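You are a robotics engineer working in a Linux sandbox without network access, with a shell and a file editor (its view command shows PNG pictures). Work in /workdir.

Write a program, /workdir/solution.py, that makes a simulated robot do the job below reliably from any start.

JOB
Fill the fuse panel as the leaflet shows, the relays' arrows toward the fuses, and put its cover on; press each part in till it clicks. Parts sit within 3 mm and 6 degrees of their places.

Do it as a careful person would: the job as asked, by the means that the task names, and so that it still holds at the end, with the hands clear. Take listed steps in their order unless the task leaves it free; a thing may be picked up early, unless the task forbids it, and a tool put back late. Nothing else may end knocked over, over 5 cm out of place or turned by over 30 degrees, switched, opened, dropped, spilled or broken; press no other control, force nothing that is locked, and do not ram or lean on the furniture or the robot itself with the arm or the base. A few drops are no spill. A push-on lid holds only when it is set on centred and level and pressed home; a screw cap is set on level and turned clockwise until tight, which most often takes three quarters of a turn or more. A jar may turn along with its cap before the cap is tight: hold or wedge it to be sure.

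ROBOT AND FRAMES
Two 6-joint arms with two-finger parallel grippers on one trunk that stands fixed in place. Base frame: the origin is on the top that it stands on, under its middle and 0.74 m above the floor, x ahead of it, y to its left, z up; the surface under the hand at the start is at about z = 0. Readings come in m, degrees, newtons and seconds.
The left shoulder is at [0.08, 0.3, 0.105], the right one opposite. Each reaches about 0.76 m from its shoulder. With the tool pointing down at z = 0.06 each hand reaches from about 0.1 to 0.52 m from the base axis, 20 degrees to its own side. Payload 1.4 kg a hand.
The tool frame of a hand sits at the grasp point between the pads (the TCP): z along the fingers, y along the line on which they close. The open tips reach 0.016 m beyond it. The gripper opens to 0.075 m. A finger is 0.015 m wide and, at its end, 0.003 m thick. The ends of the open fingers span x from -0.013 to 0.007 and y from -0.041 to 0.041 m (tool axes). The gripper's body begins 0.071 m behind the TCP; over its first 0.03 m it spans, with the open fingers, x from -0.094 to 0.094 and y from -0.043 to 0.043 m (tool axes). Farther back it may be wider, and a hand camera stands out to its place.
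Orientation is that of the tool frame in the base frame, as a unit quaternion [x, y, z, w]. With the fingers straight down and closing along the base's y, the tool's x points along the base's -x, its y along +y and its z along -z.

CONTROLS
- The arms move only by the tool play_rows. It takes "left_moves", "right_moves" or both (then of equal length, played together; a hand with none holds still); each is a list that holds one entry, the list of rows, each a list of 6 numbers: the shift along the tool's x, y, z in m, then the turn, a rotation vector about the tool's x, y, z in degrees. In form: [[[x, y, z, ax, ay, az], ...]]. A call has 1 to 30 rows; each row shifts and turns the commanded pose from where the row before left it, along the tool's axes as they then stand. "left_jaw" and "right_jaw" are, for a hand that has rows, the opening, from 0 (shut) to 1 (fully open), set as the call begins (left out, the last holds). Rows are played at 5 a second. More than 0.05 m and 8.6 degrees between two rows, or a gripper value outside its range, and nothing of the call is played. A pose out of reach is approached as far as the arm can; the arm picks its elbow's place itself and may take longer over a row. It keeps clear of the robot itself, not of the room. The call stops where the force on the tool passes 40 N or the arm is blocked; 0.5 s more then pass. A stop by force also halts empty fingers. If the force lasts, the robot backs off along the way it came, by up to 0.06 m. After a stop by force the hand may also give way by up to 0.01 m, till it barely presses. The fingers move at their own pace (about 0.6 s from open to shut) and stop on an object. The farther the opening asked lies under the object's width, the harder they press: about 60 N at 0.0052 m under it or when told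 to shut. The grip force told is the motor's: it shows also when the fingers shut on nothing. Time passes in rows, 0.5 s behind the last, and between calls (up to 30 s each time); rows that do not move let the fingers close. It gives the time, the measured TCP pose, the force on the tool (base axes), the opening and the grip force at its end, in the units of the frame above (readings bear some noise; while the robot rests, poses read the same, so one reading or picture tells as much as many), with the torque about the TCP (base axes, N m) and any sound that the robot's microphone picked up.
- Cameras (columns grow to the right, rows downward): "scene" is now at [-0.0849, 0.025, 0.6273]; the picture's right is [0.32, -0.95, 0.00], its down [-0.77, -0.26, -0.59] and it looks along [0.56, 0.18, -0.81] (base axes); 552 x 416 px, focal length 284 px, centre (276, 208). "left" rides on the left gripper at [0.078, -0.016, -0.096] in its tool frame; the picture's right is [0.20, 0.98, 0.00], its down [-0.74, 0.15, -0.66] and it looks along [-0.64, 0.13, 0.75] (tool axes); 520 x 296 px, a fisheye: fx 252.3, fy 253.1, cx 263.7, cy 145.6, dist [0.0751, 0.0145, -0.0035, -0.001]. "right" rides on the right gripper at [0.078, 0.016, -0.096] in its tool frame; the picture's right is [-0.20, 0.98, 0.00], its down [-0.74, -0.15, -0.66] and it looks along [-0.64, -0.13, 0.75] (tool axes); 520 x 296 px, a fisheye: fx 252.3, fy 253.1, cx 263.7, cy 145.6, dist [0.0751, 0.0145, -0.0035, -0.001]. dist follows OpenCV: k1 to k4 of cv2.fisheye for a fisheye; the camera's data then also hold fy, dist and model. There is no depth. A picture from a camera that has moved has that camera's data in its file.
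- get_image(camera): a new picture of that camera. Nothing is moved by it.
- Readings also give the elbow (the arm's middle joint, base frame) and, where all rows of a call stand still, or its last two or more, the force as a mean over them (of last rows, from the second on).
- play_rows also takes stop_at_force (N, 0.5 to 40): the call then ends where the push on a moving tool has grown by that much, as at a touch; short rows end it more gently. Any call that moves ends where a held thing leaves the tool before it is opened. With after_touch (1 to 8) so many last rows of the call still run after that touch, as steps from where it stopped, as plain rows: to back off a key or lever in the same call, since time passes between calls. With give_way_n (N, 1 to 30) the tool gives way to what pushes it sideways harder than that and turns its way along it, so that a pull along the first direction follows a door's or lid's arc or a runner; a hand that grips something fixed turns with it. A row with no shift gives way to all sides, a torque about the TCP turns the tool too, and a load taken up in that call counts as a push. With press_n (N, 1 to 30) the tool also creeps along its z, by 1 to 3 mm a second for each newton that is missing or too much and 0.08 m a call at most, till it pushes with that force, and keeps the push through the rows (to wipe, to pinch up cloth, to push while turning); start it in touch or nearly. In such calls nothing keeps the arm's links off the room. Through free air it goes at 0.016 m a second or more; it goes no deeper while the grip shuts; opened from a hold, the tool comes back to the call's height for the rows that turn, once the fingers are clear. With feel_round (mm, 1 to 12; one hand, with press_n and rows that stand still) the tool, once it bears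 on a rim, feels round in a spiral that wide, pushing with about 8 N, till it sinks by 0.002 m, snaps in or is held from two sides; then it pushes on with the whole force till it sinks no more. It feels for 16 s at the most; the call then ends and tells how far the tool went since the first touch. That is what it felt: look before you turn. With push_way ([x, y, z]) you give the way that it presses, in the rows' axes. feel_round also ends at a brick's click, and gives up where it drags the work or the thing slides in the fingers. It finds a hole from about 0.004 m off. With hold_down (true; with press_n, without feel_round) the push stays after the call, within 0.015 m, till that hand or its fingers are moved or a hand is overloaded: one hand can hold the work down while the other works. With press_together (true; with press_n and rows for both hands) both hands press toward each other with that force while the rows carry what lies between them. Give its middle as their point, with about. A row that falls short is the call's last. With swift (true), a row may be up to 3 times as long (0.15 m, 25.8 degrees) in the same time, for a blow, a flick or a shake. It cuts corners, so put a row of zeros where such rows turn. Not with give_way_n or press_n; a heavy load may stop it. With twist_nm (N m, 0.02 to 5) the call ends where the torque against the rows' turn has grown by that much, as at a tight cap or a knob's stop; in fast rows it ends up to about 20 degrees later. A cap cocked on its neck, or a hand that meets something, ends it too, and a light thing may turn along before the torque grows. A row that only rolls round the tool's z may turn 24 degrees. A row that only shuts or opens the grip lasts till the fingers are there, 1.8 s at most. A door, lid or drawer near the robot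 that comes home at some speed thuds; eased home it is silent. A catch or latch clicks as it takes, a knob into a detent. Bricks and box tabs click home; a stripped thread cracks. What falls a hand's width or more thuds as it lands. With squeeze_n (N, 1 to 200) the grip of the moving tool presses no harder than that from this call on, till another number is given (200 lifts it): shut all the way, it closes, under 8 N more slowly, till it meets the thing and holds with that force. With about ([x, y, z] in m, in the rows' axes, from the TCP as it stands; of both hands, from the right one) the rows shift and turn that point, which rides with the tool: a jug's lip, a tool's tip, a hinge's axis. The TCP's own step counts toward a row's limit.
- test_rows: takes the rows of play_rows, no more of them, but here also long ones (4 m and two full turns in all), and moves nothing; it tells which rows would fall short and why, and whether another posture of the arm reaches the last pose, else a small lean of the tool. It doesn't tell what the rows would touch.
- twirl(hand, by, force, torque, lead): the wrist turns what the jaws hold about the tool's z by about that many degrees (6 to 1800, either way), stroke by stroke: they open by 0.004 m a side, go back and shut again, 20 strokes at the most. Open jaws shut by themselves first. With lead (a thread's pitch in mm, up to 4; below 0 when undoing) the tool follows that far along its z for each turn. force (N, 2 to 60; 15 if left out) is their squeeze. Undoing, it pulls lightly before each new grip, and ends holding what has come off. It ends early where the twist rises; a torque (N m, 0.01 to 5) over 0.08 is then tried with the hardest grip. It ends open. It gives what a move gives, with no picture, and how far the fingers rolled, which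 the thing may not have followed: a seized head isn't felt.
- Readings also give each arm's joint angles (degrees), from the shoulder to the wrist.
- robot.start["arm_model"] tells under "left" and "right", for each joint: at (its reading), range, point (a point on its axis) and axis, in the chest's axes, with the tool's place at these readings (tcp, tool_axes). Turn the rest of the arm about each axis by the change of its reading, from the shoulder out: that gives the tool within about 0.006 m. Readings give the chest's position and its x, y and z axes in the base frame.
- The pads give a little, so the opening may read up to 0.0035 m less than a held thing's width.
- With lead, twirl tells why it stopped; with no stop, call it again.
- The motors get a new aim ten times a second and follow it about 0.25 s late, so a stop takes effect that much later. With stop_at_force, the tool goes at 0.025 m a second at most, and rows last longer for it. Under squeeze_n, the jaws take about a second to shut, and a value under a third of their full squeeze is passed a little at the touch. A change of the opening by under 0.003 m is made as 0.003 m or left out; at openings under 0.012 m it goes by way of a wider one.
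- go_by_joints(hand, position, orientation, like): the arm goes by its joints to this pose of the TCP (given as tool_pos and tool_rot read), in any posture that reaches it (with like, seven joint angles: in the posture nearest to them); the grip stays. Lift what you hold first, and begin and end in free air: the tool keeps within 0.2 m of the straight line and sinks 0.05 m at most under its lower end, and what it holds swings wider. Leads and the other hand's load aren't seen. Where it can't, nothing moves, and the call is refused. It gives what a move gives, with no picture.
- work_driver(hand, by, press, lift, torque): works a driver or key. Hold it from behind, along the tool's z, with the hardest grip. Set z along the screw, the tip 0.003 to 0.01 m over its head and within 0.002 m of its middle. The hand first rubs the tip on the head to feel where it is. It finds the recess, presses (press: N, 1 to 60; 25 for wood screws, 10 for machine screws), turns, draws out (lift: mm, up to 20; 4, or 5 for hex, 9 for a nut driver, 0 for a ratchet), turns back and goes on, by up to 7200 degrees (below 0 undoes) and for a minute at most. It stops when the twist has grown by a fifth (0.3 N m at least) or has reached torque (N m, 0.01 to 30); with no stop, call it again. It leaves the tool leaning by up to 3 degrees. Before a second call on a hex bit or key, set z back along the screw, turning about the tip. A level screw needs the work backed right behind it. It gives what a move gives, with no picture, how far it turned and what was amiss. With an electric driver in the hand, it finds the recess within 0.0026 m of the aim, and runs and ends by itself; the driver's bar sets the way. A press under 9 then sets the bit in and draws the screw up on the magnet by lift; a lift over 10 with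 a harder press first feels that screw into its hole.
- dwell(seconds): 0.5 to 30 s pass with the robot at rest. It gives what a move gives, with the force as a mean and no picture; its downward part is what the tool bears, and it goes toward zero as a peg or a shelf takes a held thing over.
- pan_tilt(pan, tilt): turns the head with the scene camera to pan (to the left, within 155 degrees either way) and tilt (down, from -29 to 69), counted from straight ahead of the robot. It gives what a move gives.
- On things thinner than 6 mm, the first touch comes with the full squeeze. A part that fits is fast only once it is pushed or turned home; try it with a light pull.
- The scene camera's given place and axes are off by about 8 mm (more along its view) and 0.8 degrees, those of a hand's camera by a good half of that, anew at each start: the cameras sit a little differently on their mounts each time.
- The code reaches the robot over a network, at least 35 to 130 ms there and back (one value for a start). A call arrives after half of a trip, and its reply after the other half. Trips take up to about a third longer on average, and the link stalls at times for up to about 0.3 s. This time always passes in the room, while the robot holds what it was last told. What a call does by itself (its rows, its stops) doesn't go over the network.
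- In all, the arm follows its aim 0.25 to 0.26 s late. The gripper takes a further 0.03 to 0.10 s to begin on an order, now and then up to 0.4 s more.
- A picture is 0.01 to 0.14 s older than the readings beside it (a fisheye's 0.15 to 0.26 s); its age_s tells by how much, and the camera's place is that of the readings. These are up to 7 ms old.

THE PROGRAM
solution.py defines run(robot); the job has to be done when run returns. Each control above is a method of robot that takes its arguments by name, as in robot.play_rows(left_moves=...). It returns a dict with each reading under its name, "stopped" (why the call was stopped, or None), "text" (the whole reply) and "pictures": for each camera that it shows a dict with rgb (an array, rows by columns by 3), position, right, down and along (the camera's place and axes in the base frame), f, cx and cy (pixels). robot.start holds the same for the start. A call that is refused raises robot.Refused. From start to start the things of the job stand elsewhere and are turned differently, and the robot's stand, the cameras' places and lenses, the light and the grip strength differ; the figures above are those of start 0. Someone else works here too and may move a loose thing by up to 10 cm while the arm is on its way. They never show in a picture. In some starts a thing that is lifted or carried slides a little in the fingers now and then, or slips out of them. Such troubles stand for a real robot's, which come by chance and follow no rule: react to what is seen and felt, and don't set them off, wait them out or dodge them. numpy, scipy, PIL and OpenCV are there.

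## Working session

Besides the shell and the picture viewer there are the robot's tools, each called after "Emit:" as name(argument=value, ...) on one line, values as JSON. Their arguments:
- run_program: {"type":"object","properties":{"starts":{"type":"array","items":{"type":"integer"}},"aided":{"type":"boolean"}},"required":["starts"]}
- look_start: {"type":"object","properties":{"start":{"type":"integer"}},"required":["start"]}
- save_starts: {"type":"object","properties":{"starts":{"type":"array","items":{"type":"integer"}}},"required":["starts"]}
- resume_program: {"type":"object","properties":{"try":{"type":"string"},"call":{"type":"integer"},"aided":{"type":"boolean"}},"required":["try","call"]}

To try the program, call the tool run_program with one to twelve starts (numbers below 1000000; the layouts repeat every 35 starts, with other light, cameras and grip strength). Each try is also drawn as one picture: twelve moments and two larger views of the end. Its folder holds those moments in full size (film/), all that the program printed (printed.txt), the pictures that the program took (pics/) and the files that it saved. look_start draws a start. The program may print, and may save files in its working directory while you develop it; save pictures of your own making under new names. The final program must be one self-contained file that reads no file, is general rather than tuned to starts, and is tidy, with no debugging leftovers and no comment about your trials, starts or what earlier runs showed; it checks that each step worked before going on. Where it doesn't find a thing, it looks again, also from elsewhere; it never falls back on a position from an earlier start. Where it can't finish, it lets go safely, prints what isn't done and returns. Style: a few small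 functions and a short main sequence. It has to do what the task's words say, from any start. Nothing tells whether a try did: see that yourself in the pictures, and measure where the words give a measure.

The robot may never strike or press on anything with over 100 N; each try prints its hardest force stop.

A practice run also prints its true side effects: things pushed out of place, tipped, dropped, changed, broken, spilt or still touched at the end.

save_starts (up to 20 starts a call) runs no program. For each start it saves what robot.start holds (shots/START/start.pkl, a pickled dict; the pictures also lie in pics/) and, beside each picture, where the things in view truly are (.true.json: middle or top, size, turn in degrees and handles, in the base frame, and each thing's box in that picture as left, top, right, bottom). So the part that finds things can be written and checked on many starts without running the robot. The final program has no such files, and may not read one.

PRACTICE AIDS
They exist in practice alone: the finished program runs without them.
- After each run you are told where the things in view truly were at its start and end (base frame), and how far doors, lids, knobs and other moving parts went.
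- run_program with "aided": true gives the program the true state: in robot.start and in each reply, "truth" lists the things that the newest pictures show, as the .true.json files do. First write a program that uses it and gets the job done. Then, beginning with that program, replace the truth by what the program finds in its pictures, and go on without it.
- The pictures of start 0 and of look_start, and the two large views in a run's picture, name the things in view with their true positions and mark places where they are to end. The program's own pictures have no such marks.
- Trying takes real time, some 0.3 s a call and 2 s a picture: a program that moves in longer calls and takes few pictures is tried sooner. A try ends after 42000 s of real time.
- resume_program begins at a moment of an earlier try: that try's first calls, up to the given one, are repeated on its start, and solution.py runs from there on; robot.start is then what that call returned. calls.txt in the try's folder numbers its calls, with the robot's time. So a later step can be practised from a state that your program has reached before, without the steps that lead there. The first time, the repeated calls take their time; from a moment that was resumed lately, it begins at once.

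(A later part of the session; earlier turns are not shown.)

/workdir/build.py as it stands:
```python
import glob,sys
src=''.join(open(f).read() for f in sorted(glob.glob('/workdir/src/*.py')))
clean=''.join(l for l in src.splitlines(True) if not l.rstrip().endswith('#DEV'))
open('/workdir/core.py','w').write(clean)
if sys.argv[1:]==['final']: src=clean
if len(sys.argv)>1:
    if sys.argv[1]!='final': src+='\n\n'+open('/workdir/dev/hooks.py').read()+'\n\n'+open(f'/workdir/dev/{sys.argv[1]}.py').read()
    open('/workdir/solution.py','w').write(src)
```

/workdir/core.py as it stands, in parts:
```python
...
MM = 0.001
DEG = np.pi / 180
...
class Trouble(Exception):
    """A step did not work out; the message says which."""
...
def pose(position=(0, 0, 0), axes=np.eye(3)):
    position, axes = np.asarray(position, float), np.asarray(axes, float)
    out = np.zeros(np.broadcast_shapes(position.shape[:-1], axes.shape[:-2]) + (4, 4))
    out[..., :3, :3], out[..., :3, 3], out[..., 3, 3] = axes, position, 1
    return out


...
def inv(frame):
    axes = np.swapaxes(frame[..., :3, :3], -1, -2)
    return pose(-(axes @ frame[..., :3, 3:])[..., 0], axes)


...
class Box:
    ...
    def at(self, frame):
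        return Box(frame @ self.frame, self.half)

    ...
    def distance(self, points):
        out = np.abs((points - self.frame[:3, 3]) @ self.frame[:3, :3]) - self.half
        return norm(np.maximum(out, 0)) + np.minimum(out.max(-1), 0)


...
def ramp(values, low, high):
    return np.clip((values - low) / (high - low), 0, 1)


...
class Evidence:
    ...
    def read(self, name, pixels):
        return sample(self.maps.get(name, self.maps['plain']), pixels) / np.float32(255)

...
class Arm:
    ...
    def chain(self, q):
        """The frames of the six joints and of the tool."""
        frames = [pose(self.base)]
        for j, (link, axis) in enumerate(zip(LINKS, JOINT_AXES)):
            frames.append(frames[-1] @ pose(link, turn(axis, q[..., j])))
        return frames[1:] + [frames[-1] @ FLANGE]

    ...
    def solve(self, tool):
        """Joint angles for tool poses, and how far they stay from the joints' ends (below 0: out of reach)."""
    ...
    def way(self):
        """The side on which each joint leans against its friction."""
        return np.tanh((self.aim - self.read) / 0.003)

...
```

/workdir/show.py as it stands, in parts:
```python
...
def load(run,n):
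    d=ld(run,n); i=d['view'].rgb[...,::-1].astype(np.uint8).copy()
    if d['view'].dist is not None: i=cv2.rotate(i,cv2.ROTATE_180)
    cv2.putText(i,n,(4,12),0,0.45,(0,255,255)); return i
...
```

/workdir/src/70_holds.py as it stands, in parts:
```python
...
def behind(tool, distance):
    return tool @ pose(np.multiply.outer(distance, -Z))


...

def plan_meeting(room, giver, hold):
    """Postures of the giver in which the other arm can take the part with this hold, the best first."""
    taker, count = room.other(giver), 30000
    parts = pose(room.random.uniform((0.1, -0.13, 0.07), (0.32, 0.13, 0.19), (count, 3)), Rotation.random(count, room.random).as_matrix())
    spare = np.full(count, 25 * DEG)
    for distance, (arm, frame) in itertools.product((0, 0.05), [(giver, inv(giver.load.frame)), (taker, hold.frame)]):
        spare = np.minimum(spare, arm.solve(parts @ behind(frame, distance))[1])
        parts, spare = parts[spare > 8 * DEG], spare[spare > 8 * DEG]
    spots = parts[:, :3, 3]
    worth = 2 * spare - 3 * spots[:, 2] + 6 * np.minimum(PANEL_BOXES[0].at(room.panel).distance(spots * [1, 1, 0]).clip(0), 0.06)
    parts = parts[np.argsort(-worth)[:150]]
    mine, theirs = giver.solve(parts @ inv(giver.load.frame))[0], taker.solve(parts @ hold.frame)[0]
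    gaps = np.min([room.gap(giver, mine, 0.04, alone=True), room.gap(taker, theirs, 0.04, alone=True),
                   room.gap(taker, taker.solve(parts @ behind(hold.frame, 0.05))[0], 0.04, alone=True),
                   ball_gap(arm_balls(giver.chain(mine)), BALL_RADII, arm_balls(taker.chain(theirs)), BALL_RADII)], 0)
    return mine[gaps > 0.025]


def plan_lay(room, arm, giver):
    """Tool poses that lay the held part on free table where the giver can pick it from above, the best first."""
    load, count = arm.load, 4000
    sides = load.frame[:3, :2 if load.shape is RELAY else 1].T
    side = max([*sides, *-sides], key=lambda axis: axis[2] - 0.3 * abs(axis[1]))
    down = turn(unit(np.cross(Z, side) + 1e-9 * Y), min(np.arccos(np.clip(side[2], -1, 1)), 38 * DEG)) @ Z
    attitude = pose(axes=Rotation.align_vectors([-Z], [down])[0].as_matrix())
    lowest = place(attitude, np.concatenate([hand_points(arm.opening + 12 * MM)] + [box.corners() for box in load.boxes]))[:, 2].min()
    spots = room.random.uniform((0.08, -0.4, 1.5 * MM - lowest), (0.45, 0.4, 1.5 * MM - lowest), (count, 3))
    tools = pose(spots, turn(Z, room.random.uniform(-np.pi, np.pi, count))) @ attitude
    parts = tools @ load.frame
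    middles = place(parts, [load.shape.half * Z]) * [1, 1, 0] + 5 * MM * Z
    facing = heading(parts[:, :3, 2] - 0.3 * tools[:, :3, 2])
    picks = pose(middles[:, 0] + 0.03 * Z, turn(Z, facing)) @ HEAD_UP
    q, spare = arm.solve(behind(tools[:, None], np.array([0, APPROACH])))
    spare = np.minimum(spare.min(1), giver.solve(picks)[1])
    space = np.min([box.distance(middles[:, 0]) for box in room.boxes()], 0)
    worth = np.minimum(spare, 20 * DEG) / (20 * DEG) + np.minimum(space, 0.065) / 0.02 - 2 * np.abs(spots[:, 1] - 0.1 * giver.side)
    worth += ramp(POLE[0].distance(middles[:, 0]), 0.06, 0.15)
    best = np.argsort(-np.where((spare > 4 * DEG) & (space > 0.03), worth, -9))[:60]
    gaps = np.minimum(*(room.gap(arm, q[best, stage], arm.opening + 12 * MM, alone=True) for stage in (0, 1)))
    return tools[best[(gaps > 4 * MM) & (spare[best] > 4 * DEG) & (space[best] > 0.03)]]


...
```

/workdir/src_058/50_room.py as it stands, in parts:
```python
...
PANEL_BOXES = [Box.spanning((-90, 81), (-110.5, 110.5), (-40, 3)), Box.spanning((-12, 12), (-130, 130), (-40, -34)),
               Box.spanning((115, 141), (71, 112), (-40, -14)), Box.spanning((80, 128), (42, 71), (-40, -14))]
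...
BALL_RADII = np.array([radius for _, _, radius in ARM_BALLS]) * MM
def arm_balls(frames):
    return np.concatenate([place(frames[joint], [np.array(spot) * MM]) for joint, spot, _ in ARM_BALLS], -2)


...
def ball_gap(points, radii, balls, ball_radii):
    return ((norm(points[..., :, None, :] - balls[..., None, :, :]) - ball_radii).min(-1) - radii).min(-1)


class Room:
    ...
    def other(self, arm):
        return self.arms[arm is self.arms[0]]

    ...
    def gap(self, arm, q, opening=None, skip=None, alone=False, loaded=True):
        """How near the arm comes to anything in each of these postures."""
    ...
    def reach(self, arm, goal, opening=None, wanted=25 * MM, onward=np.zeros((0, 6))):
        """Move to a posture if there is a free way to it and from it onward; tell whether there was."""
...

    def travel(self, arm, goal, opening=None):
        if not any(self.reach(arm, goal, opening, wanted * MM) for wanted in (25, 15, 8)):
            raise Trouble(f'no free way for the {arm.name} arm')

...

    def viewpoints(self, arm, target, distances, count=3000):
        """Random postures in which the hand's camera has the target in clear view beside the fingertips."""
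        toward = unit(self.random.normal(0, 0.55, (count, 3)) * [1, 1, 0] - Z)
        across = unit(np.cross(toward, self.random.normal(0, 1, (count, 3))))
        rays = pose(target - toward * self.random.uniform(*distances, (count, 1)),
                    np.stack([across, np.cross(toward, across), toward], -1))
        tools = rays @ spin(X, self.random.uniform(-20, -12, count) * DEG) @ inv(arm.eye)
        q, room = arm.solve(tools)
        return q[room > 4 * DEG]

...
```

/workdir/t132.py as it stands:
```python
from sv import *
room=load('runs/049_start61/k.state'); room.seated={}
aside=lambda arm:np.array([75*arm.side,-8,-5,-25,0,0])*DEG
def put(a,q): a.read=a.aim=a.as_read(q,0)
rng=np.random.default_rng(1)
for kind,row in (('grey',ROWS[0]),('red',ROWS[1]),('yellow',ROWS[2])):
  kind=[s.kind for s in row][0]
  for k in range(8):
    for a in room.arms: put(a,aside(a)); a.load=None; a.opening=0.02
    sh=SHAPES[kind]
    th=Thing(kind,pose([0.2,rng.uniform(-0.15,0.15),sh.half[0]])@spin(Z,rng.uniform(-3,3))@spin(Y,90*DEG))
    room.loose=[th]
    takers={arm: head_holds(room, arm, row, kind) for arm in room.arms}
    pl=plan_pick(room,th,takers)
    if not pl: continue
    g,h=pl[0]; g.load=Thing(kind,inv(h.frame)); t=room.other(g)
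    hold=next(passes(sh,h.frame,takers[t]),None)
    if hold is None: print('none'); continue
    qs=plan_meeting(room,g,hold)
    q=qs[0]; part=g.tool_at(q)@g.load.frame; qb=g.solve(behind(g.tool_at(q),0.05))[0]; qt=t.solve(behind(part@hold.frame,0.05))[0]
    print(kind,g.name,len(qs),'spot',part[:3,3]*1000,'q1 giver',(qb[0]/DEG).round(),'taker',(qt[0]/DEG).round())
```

```bash
cd /workdir && cat > e.py <<'E'
from ed import *
s=open('src/50_room.py').read()
a=s.index('    def travel(self'); b=s.index('    def viewpoints(self')
s=s[:a]+'''    def swing_aside(self, arm):
        aside = np.array([75 * arm.side, -8, -5, -25, 0, 0]) * DEG
        return np.abs(arm.q - aside).max() < 8 * DEG or any(self.reach(arm, aside, wanted=wanted * MM) for wanted in (25, 15, 8))

    def park(self, arm):
        """Take an arm out of the way. If it is hemmed in, the other one goes first."""
        if not (self.swing_aside(arm) or self.swing_aside(self.other(arm)) and self.swing_aside(arm)):
            raise Trouble(f'there is no free way for the {arm.name} arm')

'''+s[b:]
open('src/50_room.py','w').write(s)
s=open('src/70_holds.py').read()
a=s.index('def plan_meeting'); b=s.index('def plan_lay')
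s=s[:a]+'''def plan_meeting(room, giver, hold):
    """Postures of the giver in which the other arm can take the part with this hold, the best first."""
    taker, count = room.other(giver), 30000
    parts = pose(room.random.uniform((0.1, -0.13, 0.07), (0.32, 0.13, 0.19), (count, 3)), Rotation.random(count, room.random).as_matrix())
    stages = [(arm, behind(frame, away)) for away in (0, 0.05) for arm, frame in ((giver, inv(giver.load.frame)), (taker, hold.frame))]
    spare = np.full(count, 25 * DEG)
    for arm, frame in stages:
        spare = np.minimum(spare, arm.solve(parts @ frame)[1])
        parts, spare = parts[spare > 8 * DEG], spare[spare > 8 * DEG]
    spots, q = parts[:, :3, 3], np.array([arm.solve(parts @ frame)[0] for arm, frame in stages])
    worth = 2 * spare - 3 * spots[:, 2] + 6 * np.minimum(PANEL_BOXES[0].at(room.panel).distance(spots * [1, 1, 0]).clip(0), 0.06)
    # An arm that is swung back toward the pole is easily hemmed in.
    worth -= ramp(np.abs(q[..., 0]).max(0), 110 * DEG, 140 * DEG)
    q = q[:, np.argsort(-worth)[:150]]
    gaps = [room.gap(arm, postures, 0.04, alone=True) for (arm, _), postures in zip(stages, q)]
    gaps.append(ball_gap(arm_balls(giver.chain(q[0])), BALL_RADII, arm_balls(taker.chain(q[1])), BALL_RADII))
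    return q[0, np.min(gaps, 0) > 0.025]


'''+s[b:]
open('src/70_holds.py','w').write(s)
E
python3 e.py; python3 build.py d1; python3 t132.py; cat src/85_cover.py; cat src/60_survey.py | sed -n 150,263p
```

```text
grey left 23 spot [205.2   0.1 127. ] q1 giver -29.0 taker 80.0
grey left 24 spot [209.7  26.9  89.3] q1 giver -26.0 taker 48.0
grey left 38 spot [312.9 103.1 107.3] q1 giver -4.0 taker 74.0
grey left 27 spot [219.4  49.   89.5] q1 giver -14.0 taker 66.0
grey left 30 spot [247.7  77.7  74.6] q1 giver -11.0 taker 75.0
grey left 31 spot [252.1  51.3  85.8] q1 giver -12.0 taker 84.0
grey left 26 spot [162.6  53.9  96.5] q1 giver -24.0 taker 79.0
grey left 42 spot [249.7  72.4  81.4] q1 giver -25.0 taker 78.0
none
red left 53 spot [283.8  72.9 102.6] q1 giver -20.0 taker 73.0
red left 42 spot [307.  121.5 105.7] q1 giver 5.0 taker 65.0
red right 30 spot [274.7  95.1 148.9] q1 giver 31.0 taker -79.0
red left 66 spot [183.6  57.   73.8] q1 giver -105.0 taker 41.0
red left 52 spot [292.8 106.5  99.2] q1 giver 5.0 taker 70.0
red right 22 spot [268.  111.1 122.8] q1 giver 37.0 taker -90.0
red left 38 spot [306.2 120.1  95.3] q1 giver 4.0 taker 60.0
yellow right 26 spot [284.6 107.3 163.4] q1 giver 36.0 taker -93.0
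yellow right 39 spot [254.9  81.8 170.1] q1 giver 33.0 taker -98.0
yellow left 81 spot [307.7  61.8 110.6] q1 giver -8.0 taker 64.0
yellow left 66 spot [287.4  98.3  83.9] q1 giver -11.0 taker 53.0
yellow right 29 spot [280.2  58.5 116.5] q1 giver 27.0 taker -65.0
yellow left 57 spot [262.2  50.   87.4] q1 giver -25.0 taker 73.0
yellow left 63 spot [253.2  93.4 127.6] q1 giver -9.0 taker 59.0
yellow right 25 spot [201.8  60.3  95.4] q1 giver 37.0 taker -81.0


# ---------------------------------------------------------------- the cover

LIP = 3 * MM


def seek_cover(room):
    """Look for the cover around the place where it was last known, and then all over the table."""
    spots = CELLS[::10, ::10][room.table[::10, ::10]] + 0.03 * Z
    furniture = room.furniture
    for centre, reach in ((room.loose[0].middle if room.loose else room.lost, 0.15), (room.panel[:3, 3], 0.6)):
        region, room.loose = Box(pose(centre * [1, 1, 0]), np.array([reach, reach, 0.06])), []
        near = spots[(region.distance(spots) < 0.03) & (gap_to(room.fixed(), spots[:, None]) > 0)]
        room.furniture = furniture + [region]
        sides = [(room.arms[int(centre[1] < 0)], near)] if reach < 0.2 else [(arm, near[near[:, 1] * arm.side > 0]) for arm in room.arms]
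        try:
            views = [view for arm, some in sides for view in sweep(room, arm, some + 0.04 * Z)]
        finally:
            room.furniture = furniture
        cover = find_cover(room, [Evidence(view, room.fixed()) for view in views], region)
        log('cover', len(views), cover and (cover.frame[:3, 3] * 1000, heading(cover.frame[:3, 1]) / DEG))  #DEV
        if cover:
            room.loose, room.lost = [cover], cover.middle
            return cover
    raise Trouble('the cover is not to be seen')


def handle_holds(room, arm):
    """Holds on the cover's handle. Those with which the arm can set it on the panel name the rim as their socket."""
    holds = []
    for axis, flip, lean in itertools.product((0, 1), (0, np.pi), range(-40, 41, 10)):
        frame = pose(18 * MM * Z) @ ACROSS[axis] @ spin(Y, lean * DEG) @ spin(Z, flip) @ pose(-TIP * Z)
        width = 2 * COVER.boxes[1].half[axis]
        hold = Hold(frame, width, min(width + 24 * MM, FULL_OPENING), (lean / 25) ** 2 + 1.5 * axis)
        if COVER.boxes[0].distance(place(frame, hand_points(hold.opening))).min() > 2 * MM:
            spare = way_in(room, arm, RIM, hold)[1]
            hold.socket = RIM if spare > 4 * DEG else None
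            hold.cost += ramp(spare, 14 * DEG, 4 * DEG) if hold.socket else 5
            holds.append(hold)
    return holds


def plan_cover(room, cover):
    """Arms and holds for picking the cover, the best first."""
    plans = [plan for arm in room.arms for plan in rate_holds(room, cover, handle_holds(room, arm)) if plan[1] is arm]
    return [plan[1:] for plan in sorted(plans, key=lambda plan: plan[0])]


def shift_cover(room, arm):
    """Set the held cover down on free table, where it can be taken with a hold that brings it onto the panel."""
    count, grip = 3000, inv(arm.load.frame)
    spots = room.random.uniform((0.1, -0.45, COVER.length + MM), (0.5, 0.45, COVER.length + MM), (count, 3))
    frames = pose(spots, turn(Z, room.random.uniform(-np.pi, np.pi, count))) @ HEAD_UP
    frames = frames[arm.solve(frames @ grip)[1] > 8 * DEG]
    frames = frames[gap_to(room.boxes(), place(frames, COVER.hull)) > 22 * MM]
    costs = np.min([hold.cost + 3 * ramp(one.solve(frames @ hold.frame)[1], 15 * DEG, 0) + 9 * (one.solve(frames @ hold.frame)[1] < 4 * DEG)
                    for one in room.arms for hold in handle_holds(room, one)], 0)
    for frame in frames[np.argsort(costs)[:8]]:
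        if arrive(room, arm, frame @ grip, hover=pose(APPROACH * Z) @ frame @ grip):
            return set_down(room, arm, frame @ grip)
    raise Trouble('there is no free place to set the cover down')


def catch_lip(room, arm, seat, corner):
    """Dip a corner of the cover just outside the panel's lip, draw it against the lip and level the cover.
    Gives the tool pose for the seat, and whether the cover has clicked already."""
    grip, foot = inv(arm.load.frame), pose(COVER.length * Z)
    # At each stage: the shift toward the corner and downward (mm), the dip (degrees), the pull and the push (N).
    stages = [[6, -14, 3, 0, 0], [6, -5, 3, 0, 0], [6, -1, 3, 0, 3], [-2, -1, 1.5, 5, 2], [-2, 0, -0.5, 4, 3], [0, 0, 0, 0, 6]]
    shift, depth, dip, pull, push = (np.interp(np.arange(30), (0, 3, 7, 18, 24, 28), column) for column in np.transpose(stages))
    steps = np.c_[(np.outer(shift, corner) + np.outer(depth, Z)) * MM, np.outer(dip, np.cross(unit(corner), Z)) * DEG]
    tools, offset = seat @ foot @ twist(steps) @ inv(foot) @ grip, np.eye(4)
    for height in (12 * MM, 0):
        arm.settle(offset @ pose(height * Z) @ tools[0])
        offset = seen_offset(room, arm, room.look(arm))
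    forces = (np.outer(push, Z) - np.outer(pull, corner)) @ seat[:3, :3].T
    return offset @ seat @ grip, arm.lean(offset @ tools, (arm.load.frame @ foot)[:3, 3], forces)


def close(room, arm):
    """Set the held cover over the panel's lip and press it till it clicks; tell whether it did."""
    hold = Hold(inv(arm.load.frame), arm.opening, arm.opening)
    seat, spare = way_in(room, arm, RIM, hold)
    if spare < 0 or not arrive(room, arm, seat @ hold.frame, hover=pose(55 * MM * Z) @ seat @ hold.frame):
        return False
    for corner in np.array([[1, 1, 0], [-1, -1, 0], [1, -1, 0], [-1, 1, 0]] * 2):
        check_load(arm)
        home, clicked = catch_lip(room, arm, seat, corner)
        log('caught', corner, clicked, untwist(inv(seen_offset(room, arm, room.look(arm)) @ seat) @ arm.tool @ arm.load.frame) / np.repeat([MM, DEG], 3))  #DEV
        if press(arm, home, place(arm.load.frame, [COVER.length * Z])[0], (12,) if clicked else (12, 18, 23, 28)) or clicked:
            offset = seen_offset(room, arm, room.look(arm)); log('home', untwist(inv(offset @ seat) @ arm.tool @ arm.load.frame) / np.repeat([MM, DEG], 3)); shot('home', Evidence(room.look(arm)), Thing('cover', offset @ seat))  #DEV
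            room.seated[RIM] = Thing('cover', seat)
            release(arm, 14 * MM)
            arm.back_off(APPROACH * unit(Z - arm.tool[:3, 2]))
            return True
        # The cover rests level on the lip, which tells how it sits in the fingers.
        view = room.look(arm)
        level = seen_offset(room, arm, view) @ pose(LIP * Z) @ seat
        resting = Thing('cover', level @ twist(untwist(inv(level) @ arm.tool @ arm.load.frame) * [1, 1, 0, 0, 0, 1]))
        frame = refine([Evidence(view)], resting, resting.frame, (1.5, 1.5, 0, 0, 0, 0.6))[0]
        log('resting', untwist(inv(resting.frame) @ frame) / np.repeat([MM, DEG], 3), untwist(inv(arm.load.frame) @ inv(arm.tool) @ frame) / np.repeat([MM, DEG], 3)); shot('rest', Evidence(view), Thing('cover', frame))  #DEV
        arm.load.frame = inv(arm.tool) @ frame
        arm.back_off(0.02 * Z)
    arm.back_off(APPROACH * Z)
    return False


def cover_up(room, row):
    """One try at putting the cover on. It may end with the cover set down where it is easier to take."""
    cover = seek_cover(room)
    arm = pick(room, cover, plan_cover(room, cover))
    sight_load(room, arm)
    keep(room, 'c')  #DEV
    if not close(room, arm):
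        shift_cover(room, arm)


def blob_scores(room, chart):
    """How much each cell of a map looks like the middle of a part that stands alone on the table."""
    offsets = norm(grid(*[np.arange(-12, 13) * CELL] * 2)).reshape(25, 25)
    disc, ring = (np.float32(mask / mask.sum()) for mask in (offsets < 9 * MM, (offsets > 24 * MM) & (offsets < 30 * MM)))
    return cv2.filter2D(np.float32(chart), -1, disc) - cv2.filter2D(np.float32(np.maximum(chart, ~room.table)), -1, ring)


def fit_blobs(room, evidence, kind, count, levels, free):
    """Parts of a kind fitted to the likeliest spots of the map, until so many of them are certain; the best first."""
    points = CELLS + (levels + (22 if kind == 'grey' else 8) * MM)[..., None] * Z
    chart, weight = overlay(evidence, points, [kind])
    scores, fits = free * (weight > 1e-3) * blob_scores(room, chart), []
    while scores.max() > 0.2 and sum(map(certain, fits)) < count and len(fits) < count + 12:
        cell, tries = np.unravel_index(scores.argmax(), scores.shape), []
        blob = (norm(CELLS - CELLS[cell]) < 17 * MM) * chart
        spot = (blob[..., None] * CELLS).sum((0, 1)) / blob.sum() + points[cell] * Z
        for view in nearest_views(evidence, spot, 3):
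            if not any(thing.likeness > 0.95 for thing in tries):
                tries.append(fit_part(view, kind, spot, levels[cell]))
        if tries:
            best = max(tries, key=lambda thing: thing.score)
            # The ribs of a tray look much like a relay.
            on_tray = kind == 'grey' and levels[cell] > 10 * MM
            best.score *= (0.3 + 0.7 * scores[cell]) / (1 + 0.6 * on_tray + room.setbacks_at(spot))
            scores *= ~footprint(Box(best.boxes[0].frame, best.shape.half + 6 * MM))
            rivals = fits + room.loose + [other for other in room.seated.values() if family(other.kind) == kind]
            if all(norm((best.middle - other.middle)[:2]) > 14 * MM for other in rivals):
                fits.append(best)
        scores *= norm(CELLS - CELLS[cell]) > 14 * MM
    return sorted(fits, key=lambda thing: -thing.score)


def find_parts(room, evidence, area=True):
    """Add to the room the missing parts that the views show in an area of the map."""
    levels = np.max([footprint(box) * (box.frame[2, 3] + box.half[2]) for box in room.fixed()], 0)
    free = room.table & area & (cv2.dilate(levels, np.ones((9, 9))) < 0.05)
    for kind in [*TONES, 'grey']:
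        count = lacking(room, kind)
        if count > 0:
            known = [thing.boxes[0] for thing in room.things()] + [PANEL_BOXES[2].at(room.panel), *POLE] * (kind == 'grey')
            taken = np.any([footprint(Box(box.frame, box.half + 5 * MM)) for box in known], 0)
            fits = fit_blobs(room, evidence, kind, count, levels, free & ~taken)
            room.loose += [thing for thing in fits if thing.likeness > 0.62][:count]


def close_viewpoints(room, arm, spot):
    """Postures for a close look at a spot, and how good a view each gives."""
    for farthest, wanted in ((0.2, 0.025), (0.35, 0.025), (0.25, 0.015), (0.4, 0.01)):
        choices = room.viewpoints(arm, spot, (0.14, farthest), 5000)[:500]
        choices = choices[room.gap(arm, choices, 0) > wanted]
        if len(choices) > 8:
            sharp = room.sharpness(arm, choices, spot + grid(*[(-0.018, 0, 0.018)] * 2, [0.008]), 0)
            return choices, 4 * (sharp > 0).mean(1) + sharp.max(1) - 0.1 * norm(choices - arm.q)
    raise Trouble('there is no view of a part')


def find_anew(room, evidence, thing, spot):
    """Replace a part and its neighbours by what close views show around its spot. Gives the parts that may be it."""
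    shown = [other for other in room.loose if other is thing
             or other.shape is not COVER and norm(other.middle - spot) < 0.06 and nearest_views(evidence, other.middle, 1)]
    room.loose = [other for other in room.loose if other not in shown]
    find_parts(room, evidence, norm(CELLS - spot) < 0.07)
    room.loose += [other for other in shown if norm(other.middle - spot) > 0.02 and other is not thing
                   and not any(norm(new.middle - other.middle) < 0.02 for new in room.loose)]
    return [other for other in room.loose if family(other.kind) == family(thing.kind) and norm((other.middle - spot)[:2]) < 0.025]


def inspect(room, thing):
    """Look closely at a part and its neighbours. Gives the part as it is seen now, or None if it is not there."""
    spot, thorough = thing.middle, room.setbacks_at(thing.middle) > 0
    arm = min(room.arms, key=lambda one: norm(one.base - spot))
    room.park(room.other(arm))
    choices, worth = close_viewpoints(room, arm, spot)
    bearings, evidence = unit((arm.tool_at(choices) @ arm.eye)[:, :3, 3] - spot), []
    for _ in range(8):
        best = worth.argmax()
        reached = room.reach(arm, choices[best], 0, 0.02)
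        worth -= 2 * ramp(bearings @ bearings[best], 0.8 if reached else 0.97, 1)
        if not reached:
            continue
        view = room.look(arm)
        if thorough:
            sight_panel(view, room.panel, False)
        screens = [*room.seated.values(), *(other for other in room.loose if norm(other.middle - spot) > 0.06)]
        evidence.append(Evidence(view, room.fixed() + [box for other in screens for box in other.boxes]))
        near = find_anew(room, evidence, thing, spot)
        thing = min(near, key=lambda other: norm(other.middle - spot), default=thing)
        if len(evidence) == 3 or near and not thorough and thing.likeness > (0.8 if thing.shape is RELAY else 1):
            break
    if thing not in room.loose:
        return None
    if len(evidence) > 1:
        fit_leaning(evidence, thing)
    return thing


def search(room, kind):
    """Sweep the table for a missing part, first around the spot where it was lost. In the end, take stock of all parts anew."""
    room.searched = True
    spots = CELLS[::10, ::10][room.table[::10, ::10]] + 0.01 * Z
    spots, known, views = spots[gap_to(room.fixed(), spots[:, None]) > 0], room.loose, []
    for area in filter(np.any, (norm((spots - room.lost)[:, :2]) < 0.15, spots[:, 1] > -0.01, spots[:, 1] < 0.01)):
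        views += sweep(room, min(room.arms, key=lambda one: norm(one.base - spots[area].mean(0))), spots[area])
        room.loose = list(known)
        find_parts(room, [Evidence(view, room.boxes()) for view in views])
        found = [thing for thing in room.loose if family(thing.kind) == family(kind) and thing not in known]
        log('searched', kind, len(views), *[(thing.middle * 1000, thing.likeness, thing.score) for thing in found])  #DEV
        if any(map(certain, found)):
            return
    room.loose = [thing for thing in known if thing.shape is COVER]
    find_parts(room, [Evidence(view, room.boxes()) for view in views])
    log('stock', len(room.things()))  #DEV
```

```bash
cd /workdir && cat dev/cfg.json; python3 build.py d1; python3 lint.py
```

```text
{"n":18,"tries":14,"cover":1}
cover_up {'row'}
unused const _
unused const _
undefined {'Rotation', 're', 'np', 'dataclass', 'contextlib', 'cv2', 'itertools'}
attrs set()
long lines 0 140
```

Emit:
run_program(starts=[131,135,136,137,138,139,140])

```text
start 131: the program ran to its end; ended at 2773 s after 1802 calls; force stops 2, the hardest at 47 N; side effects: none; picture: runs/059_start131/film.png
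truly, at the start (base frame, m): fifty amp fuse middle [0.16, -0.016, 0.005], turned -70.0 degrees; thirty amp fuse middle [0.192, 0.041, 0.005], turned -15.0 degrees; twenty amp fuse middle [0.192, 0.296, 0.005], turned 157.0 degrees; sixty amp fuse middle [0.111, 0.125, 0.005], turned -123.0 degrees; forty amp fuse middle [0.486, 0.065, 0.005], turned -122.0 degrees; thirty amp fuse middle [0.496, 0.145, 0.005], turned 157.0 degrees; twenty amp fuse middle [0.471, -0.09, 0.005], turned -148.0 degrees; sixty amp fuse middle [0.355, 0.374, 0.005], turned -17.0 degrees; fifty amp fuse middle [0.371, 0.032, 0.005], turned 85.0 degrees; twenty amp fuse middle [0.179, -0.073, 0.005], turned -111.0 degrees; forty amp fuse middle [0.26, 0.047, 0.005], turned 170.0 degrees; thirty amp fuse middle [0.418, 0.09, 0.005], turned -1.0 degrees; grey relay middle [0.324, -0.459, 0.014], turned -35.0 degrees; grey relay middle [0.319, -0.311, 0.014], turned -26.0 degrees; white relay middle [0.152, -0.177, 0.014], turned 64.0 degrees; clear cover middle [0.541, -0.329, 0.028], turned -123.0 degrees
truly, at the end (base frame, m): fifty amp fuse middle [0.331, -0.025, 0.038], turned 90.0 degrees; thirty amp fuse middle [0.331, -0.055, 0.038], turned 90.0 degrees; twenty amp fuse middle [0.279, -0.025, 0.038], turned 90.0 degrees; sixty amp fuse middle [0.279, -0.055, 0.039], turned 90.0 degrees; forty amp fuse middle [0.279, -0.145, 0.038], turned 90.0 degrees; thirty amp fuse middle [0.279, -0.175, 0.039], turned 90.0 degrees; twenty amp fuse middle [0.279, -0.115, 0.038], turned 90.0 degrees; sixty amp fuse middle [0.331, -0.115, 0.039], turned 90.0 degrees; fifty amp fuse middle [0.279, -0.085, 0.039], turned 90.0 degrees; twenty amp fuse middle [0.331, -0.085, 0.038], turned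 90.0 degrees; forty amp fuse middle [0.331, -0.145, 0.039], turned 90.0 degrees; thirty amp fuse middle [0.331, -0.175, 0.039], turned 90.0 degrees; grey relay middle [0.383, -0.1, 0.041], turned -90.0 degrees; white relay middle [0.383, -0.184, 0.042], turned -90.0 degrees; grey relay middle [0.383, -0.016, 0.042], turned -90.0 degrees; grey relay middle [0.383, -0.142, 0.042], turned -89.0 degrees

start 135: the program ran to its end; ended at 5773 s after 3815 calls; force stops 2, the hardest at 45 N; side effects: none; picture: runs/059_start135/film.png
truly, at the start (base frame, m): fifty amp fuse middle [0.219, 0.302, 0.005], turned 152.0 degrees; thirty amp fuse middle [0.474, 0.315, 0.005], turned 176.0 degrees; twenty amp fuse middle [0.184, -0.144, 0.005], turned 22.0 degrees; sixty amp fuse middle [0.145, 0.062, 0.005], turned -43.0 degrees; forty amp fuse middle [0.476, 0.168, 0.005], turned -91.0 degrees; thirty amp fuse middle [0.217, -0.063, 0.005], turned 7.0 degrees; twenty amp fuse middle [0.416, 0.256, 0.005], turned 161.0 degrees; sixty amp fuse middle [0.409, 0.49, 0.005], turned 122.0 degrees; fifty amp fuse middle [0.225, 0.113, 0.005], turned -7.0 degrees; twenty amp fuse middle [0.219, 0.191, 0.005], turned 24.0 degrees; forty amp fuse middle [0.177, -0.001, 0.005], turned -34.0 degrees; thirty amp fuse middle [0.392, 0.159, 0.005], turned -72.0 degrees; grey relay middle [0.322, -0.342, 0.014], turned -94.0 degrees; white relay middle [0.338, -0.464, 0.014], turned -68.0 degrees; grey relay middle [0.269, -0.129, 0.014], turned 155.0 degrees; grey relay middle [0.474, -0.037, 0.014], turned -12.0 degrees
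truly, at the end (base frame, m): fifty amp fuse middle [0.279, 0.015, 0.039], turned 90.0 degrees; thirty amp fuse middle [0.331, -0.075, 0.038], turned 90.0 degrees; twenty amp fuse middle [0.331, 0.015, 0.039], turned 90.0 degrees; sixty amp fuse middle [0.331, -0.015, 0.039], turned 90.0 degrees; forty amp fuse middle [0.279, -0.045, 0.039], turned 90.0 degrees; thirty amp fuse middle [0.331, 0.045, 0.039], turned 90.0 degrees; twenty amp fuse middle [0.279, -0.015, 0.038], turned 90.0 degrees; sixty amp fuse middle [0.409, 0.49, 0.005], turned 122.0 degrees; fifty amp fuse middle [0.331, 0.075, 0.039], turned 90.0 degrees; twenty amp fuse middle [0.279, 0.075, 0.038], turned 90.0 degrees; forty amp fuse middle [0.331, -0.045, 0.038], turned 90.0 degrees; thirty amp fuse middle [0.279, -0.075, 0.039], turned 90.0 degrees; grey relay middle [0.383, -0.042, 0.041], turned -89.0 degrees; white relay middle [0.383, 0.042, 0.043], turned -90.0 degrees; grey relay middle [0.383, 0.084, 0.041], turned -90.0 degrees; grey relay middle [0.383, 0.0, 0.041], turned -90.0 degrees

start 136: the program ran to its end; ended at 2997 s after 1935 calls; force stops 1, the hardest at 40 N; side effects: none; picture: runs/059_start136/film.png
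truly, at the start (base frame, m): fifty amp fuse middle [0.423, 0.076, 0.005], turned -117.0 degrees; thirty amp fuse middle [0.209, -0.018, 0.005], turned 147.0 degrees; twenty amp fuse middle [0.397, -0.021, 0.005], turned -48.0 degrees; sixty amp fuse middle [0.169, 0.054, 0.005], turned 176.0 degrees; forty amp fuse middle [0.463, 0.248, 0.005], turned 179.0 degrees; thirty amp fuse middle [0.143, 0.206, 0.005], turned 33.0 degrees; twenty amp fuse middle [0.198, -0.183, 0.005], turned -112.0 degrees; sixty amp fuse middle [0.268, -0.017, 0.005], turned -79.0 degrees; fifty amp fuse middle [0.438, 0.154, 0.005], turned -138.0 degrees; twenty amp fuse middle [0.222, 0.27, 0.005], turned -93.0 degrees; forty amp fuse middle [0.33, -0.007, 0.007], turned 90.0 degrees; thirty amp fuse middle [0.099, 0.02, 0.005], turned -168.0 degrees; grey relay middle [0.114, -0.155, 0.014], turned -26.0 degrees; white relay middle [0.467, -0.161, 0.014], turned -105.0 degrees; grey relay middle [0.083, -0.466, 0.014], turned 0.0 degrees; grey relay middle [0.337, -0.289, 0.018], turned -82.0 degrees
truly, at the end (base frame, m): fifty amp fuse middle [0.331, -0.075, 0.039], turned 90.0 degrees; thirty amp fuse middle [0.331, -0.105, 0.039], turned 90.0 degrees; twenty amp fuse middle [0.279, -0.165, 0.038], turned 90.0 degrees; sixty amp fuse middle [0.331, -0.165, 0.039], turned 90.0 degrees; forty amp fuse middle [0.331, -0.195, 0.039], turned 90.0 degrees; thirty amp fuse middle [0.331, -0.225, 0.039], turned 90.0 degrees; twenty amp fuse middle [0.279, -0.075, 0.039], turned 90.0 degrees; sixty amp fuse middle [0.279, -0.105, 0.038], turned 90.0 degrees; fifty amp fuse middle [0.279, -0.135, 0.039], turned 90.0 degrees; twenty amp fuse middle [0.331, -0.135, 0.039], turned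 90.0 degrees; forty amp fuse middle [0.279, -0.195, 0.039], turned 90.0 degrees; thirty amp fuse middle [0.279, -0.225, 0.039], turned 90.0 degrees; grey relay middle [0.383, -0.066, 0.042], turned -91.0 degrees; white relay middle [0.383, -0.234, 0.042], turned -90.0 degrees; grey relay middle [0.383, -0.192, 0.042], turned -90.0 degrees; grey relay middle [0.383, -0.15, 0.041], turned -90.0 degrees

start 137: the program ran to its end; ended at 2587 s after 1707 calls; force stops 1, the hardest at 40 N; side effects: none; picture: runs/059_start137/film.png
truly, at the start (base frame, m): fifty amp fuse middle [0.477, 0.175, 0.005], turned 152.0 degrees; thirty amp fuse middle [0.141, 0.018, 0.005], turned -44.0 degrees; twenty amp fuse middle [0.357, 0.143, 0.005], turned 61.0 degrees; sixty amp fuse middle [0.312, 0.477, 0.005], turned -67.0 degrees; forty amp fuse middle [0.261, 0.148, 0.005], turned -22.0 degrees; thirty amp fuse middle [0.432, 0.283, 0.005], turned -144.0 degrees; twenty amp fuse middle [0.487, 0.014, 0.005], turned 61.0 degrees; sixty amp fuse middle [0.394, 0.427, 0.005], turned 87.0 degrees; fifty amp fuse middle [0.153, 0.199, 0.005], turned -103.0 degrees; twenty amp fuse middle [0.417, 0.183, 0.005], turned 79.0 degrees; forty amp fuse middle [0.178, 0.094, 0.005], turned -151.0 degrees; thirty amp fuse middle [0.212, 0.39, 0.005], turned -179.0 degrees; grey relay middle [0.167, -0.16, 0.014], turned -106.0 degrees; white relay middle [0.441, -0.053, 0.014], turned 149.0 degrees; grey relay middle [0.335, -0.15, 0.014], turned 3.0 degrees; white relay middle [0.223, -0.098, 0.014], turned 81.0 degrees
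truly, at the end (base frame, m): fifty amp fuse middle [0.279, 0.015, 0.039], turned 90.0 degrees; thirty amp fuse middle [0.331, -0.075, 0.038], turned 90.0 degrees; twenty amp fuse middle [0.331, 0.015, 0.039], turned 90.0 degrees; sixty amp fuse middle [0.279, 0.045, 0.039], turned 90.0 degrees; forty amp fuse middle [0.279, -0.045, 0.038], turned 90.0 degrees; thirty amp fuse middle [0.279, -0.075, 0.039], turned 90.0 degrees; twenty amp fuse middle [0.279, 0.075, 0.038], turned 90.0 degrees; twenty amp fuse middle [0.279, -0.015, 0.039], turned 90.0 degrees; forty amp fuse middle [0.331, -0.045, 0.04], turned 90.0 degrees; thirty amp fuse middle [0.331, 0.045, 0.039], turned 90.0 degrees; grey relay middle [0.383, 0.0, 0.041], turned -90.0 degrees; white relay middle [0.383, 0.042, 0.041], turned -90.0 degrees; grey relay middle [0.383, 0.084, 0.042], turned -91.0 degrees; grey relay middle [0.383, -0.042, 0.041], turned -90.0 degrees; white relay middle [0.383, -0.084, 0.042], turned -90.0 degrees; clear cover middle [0.326, 0.0, 0.068], turned -90.0 degrees

start 138: the program ran to its end; ended at 3415 s after 2240 calls; force stops 0; side effects: none; picture: runs/059_start138/film.png
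truly, at the start (base frame, m): fifty amp fuse middle [0.439, 0.609, 0.005], turned 75.0 degrees; thirty amp fuse middle [0.109, 0.418, 0.005], turned 15.0 degrees; twenty amp fuse middle [0.471, 0.366, 0.005], turned -6.0 degrees; sixty amp fuse middle [0.129, 0.566, 0.005], turned -118.0 degrees; forty amp fuse middle [0.403, 0.358, 0.005], turned -102.0 degrees; thirty amp fuse middle [0.214, 0.494, 0.005], turned 26.0 degrees; twenty amp fuse middle [0.213, 0.318, 0.005], turned -170.0 degrees; sixty amp fuse middle [0.478, 0.54, 0.005], turned 102.0 degrees; fifty amp fuse middle [0.434, 0.43, 0.005], turned -117.0 degrees; twenty amp fuse middle [0.17, 0.373, 0.005], turned 49.0 degrees; forty amp fuse middle [0.146, 0.283, 0.005], turned -118.0 degrees; thirty amp fuse middle [0.415, 0.539, 0.005], turned -68.0 degrees; grey relay middle [0.222, 0.083, 0.014], turned -58.0 degrees; white relay middle [0.128, -0.179, 0.014], turned 3.0 degrees; grey relay middle [0.354, 0.012, 0.014], turned -91.0 degrees; grey relay middle [0.21, 0.166, 0.014], turned 76.0 degrees
truly, at the end (base frame, m): fifty amp fuse middle [0.279, 0.215, 0.038], turned 90.0 degrees; thirty amp fuse middle [0.331, 0.245, 0.039], turned 90.0 degrees; twenty amp fuse middle [0.279, 0.185, 0.039], turned -90.0 degrees; sixty amp fuse middle [0.331, 0.185, 0.039], turned 90.0 degrees; forty amp fuse middle [0.279, 0.155, 0.038], turned -90.0 degrees; thirty amp fuse middle [0.331, 0.125, 0.039], turned 90.0 degrees; twenty amp fuse middle [0.331, 0.215, 0.039], turned -90.0 degrees; sixty amp fuse middle [0.279, 0.245, 0.038], turned 90.0 degrees; fifty amp fuse middle [0.331, 0.275, 0.039], turned 90.0 degrees; twenty amp fuse middle [0.279, 0.275, 0.039], turned 90.0 degrees; forty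 amp fuse middle [0.331, 0.155, 0.039], turned 90.0 degrees; thirty amp fuse middle [0.279, 0.125, 0.038], turned -90.0 degrees; grey relay middle [0.383, 0.2, 0.042], turned -90.0 degrees; white relay middle [0.383, 0.242, 0.042], turned -91.0 degrees; grey relay middle [0.383, 0.158, 0.042], turned -91.0 degrees; grey relay middle [0.383, 0.284, 0.041], turned -91.0 degrees

start 139: the program ran to its end; ended at 2899 s after 1896 calls; force stops 1, the hardest at 47 N; side effects: none; picture: runs/059_start139/film.png
truly, at the start (base frame, m): fifty amp fuse middle [0.434, 0.473, 0.005], turned 0.0 degrees; thirty amp fuse middle [0.423, 0.33, 0.005], turned 11.0 degrees; twenty amp fuse middle [0.395, 0.375, 0.005], turned 31.0 degrees; sixty amp fuse middle [0.274, 0.348, 0.005], turned 24.0 degrees; thirty amp fuse middle [0.338, 0.632, 0.005], turned 111.0 degrees; twenty amp fuse middle [0.433, 0.62, 0.005], turned -63.0 degrees; sixty amp fuse middle [0.146, 0.275, 0.005], turned 136.0 degrees; fifty amp fuse middle [0.214, 0.275, 0.005], turned 49.0 degrees; twenty amp fuse middle [0.224, 0.123, 0.005], turned -79.0 degrees; forty amp fuse middle [0.125, 0.521, 0.005], turned 58.0 degrees; thirty amp fuse middle [0.205, 0.569, 0.005], turned -106.0 degrees; grey relay middle [0.125, 0.028, 0.014], turned -20.0 degrees; white relay middle [0.155, 0.167, 0.014], turned 11.0 degrees; grey relay middle [0.107, -0.04, 0.014], turned 26.0 degrees; grey relay middle [0.25, -0.274, 0.014], turned 29.0 degrees; white relay middle [0.328, 0.021, 0.014], turned 123.0 degrees
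truly, at the end (base frame, m): fifty amp fuse middle [0.279, 0.215, 0.039], turned 90.0 degrees; thirty amp fuse middle [0.331, 0.245, 0.039], turned 90.0 degrees; twenty amp fuse middle [0.279, 0.275, 0.038], turned 90.0 degrees; sixty amp fuse middle [0.331, 0.185, 0.039], turned 90.0 degrees; forty amp fuse middle [0.331, 0.155, 0.038], turned -90.0 degrees; thirty amp fuse middle [0.279, 0.125, 0.038], turned -90.0 degrees; twenty amp fuse middle [0.279, 0.185, 0.038], turned 90.0 degrees; sixty amp fuse middle [0.279, 0.245, 0.039], turned 90.0 degrees; fifty amp fuse middle [0.331, 0.275, 0.039], turned 90.0 degrees; twenty amp fuse middle [0.331, 0.215, 0.039], turned 90.0 degrees; forty amp fuse middle [0.279, 0.155, 0.039], turned 90.0 degrees; thirty amp fuse middle [0.331, 0.125, 0.039], turned 90.0 degrees; grey relay middle [0.383, 0.284, 0.042], turned -90.0 degrees; white relay middle [0.383, 0.242, 0.042], turned -91.0 degrees; grey relay middle [0.383, 0.2, 0.042], turned -90.0 degrees; grey relay middle [0.383, 0.158, 0.041], turned -91.0 degrees

start 140: the program ran to its end; ended at 2913 s after 1898 calls; force stops 0; side effects: none; picture: runs/059_start140/film.png
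truly, at the start (base frame, m): fifty amp fuse middle [0.217, 0.349, 0.005], turned 175.0 degrees; thirty amp fuse middle [0.268, 0.346, 0.005], turned -58.0 degrees; twenty amp fuse middle [0.194, 0.212, 0.005], turned -99.0 degrees; sixty amp fuse middle [0.43, 0.64, 0.005], turned 133.0 degrees; forty amp fuse middle [0.245, 0.654, 0.005], turned 28.0 degrees; twenty amp fuse middle [0.442, 0.117, 0.005], turned -100.0 degrees; sixty amp fuse middle [0.452, 0.383, 0.005], turned -52.0 degrees; fifty amp fuse middle [0.467, 0.503, 0.005], turned -77.0 degrees; twenty amp fuse middle [0.116, 0.158, 0.005], turned 129.0 degrees; forty amp fuse middle [0.437, 0.57, 0.005], turned 137.0 degrees; thirty amp fuse middle [0.197, 0.551, 0.005], turned -142.0 degrees; grey relay middle [0.311, -0.251, 0.014], turned 2.0 degrees; white relay middle [0.115, 0.023, 0.014], turned -19.0 degrees; grey relay middle [0.149, -0.188, 0.014], turned -74.0 degrees; grey relay middle [0.118, -0.072, 0.014], turned -173.0 degrees; white relay middle [0.182, 0.122, 0.014], turned 82.0 degrees
truly, at the end (base frame, m): fifty amp fuse middle [0.331, 0.275, 0.039], turned 90.0 degrees; thirty amp fuse middle [0.331, 0.245, 0.039], turned 90.0 degrees; twenty amp fuse middle [0.279, 0.185, 0.039], turned 90.0 degrees; sixty amp fuse middle [0.279, 0.245, 0.039], turned 90.0 degrees; forty amp fuse middle [0.279, 0.155, 0.039], turned 90.0 degrees; thirty amp fuse middle [0.331, 0.125, 0.039], turned 90.0 degrees; twenty amp fuse middle [0.331, 0.215, 0.039], turned 90.0 degrees; sixty amp fuse middle [0.331, 0.185, 0.039], turned 90.0 degrees; fifty amp fuse middle [0.279, 0.215, 0.038], turned 90.0 degrees; twenty amp fuse middle [0.279, 0.275, 0.038], turned 90.0 degrees; forty amp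 fuse middle [0.331, 0.155, 0.039], turned 90.0 degrees; thirty amp fuse middle [0.279, 0.125, 0.039], turned -90.0 degrees; grey relay middle [0.383, 0.158, 0.042], turned -90.0 degrees; white relay middle [0.383, 0.116, 0.041], turned -91.0 degrees; grey relay middle [0.383, 0.2, 0.042], turned -90.0 degrees; grey relay middle [0.383, 0.284, 0.042], turned -90.0 degrees
```

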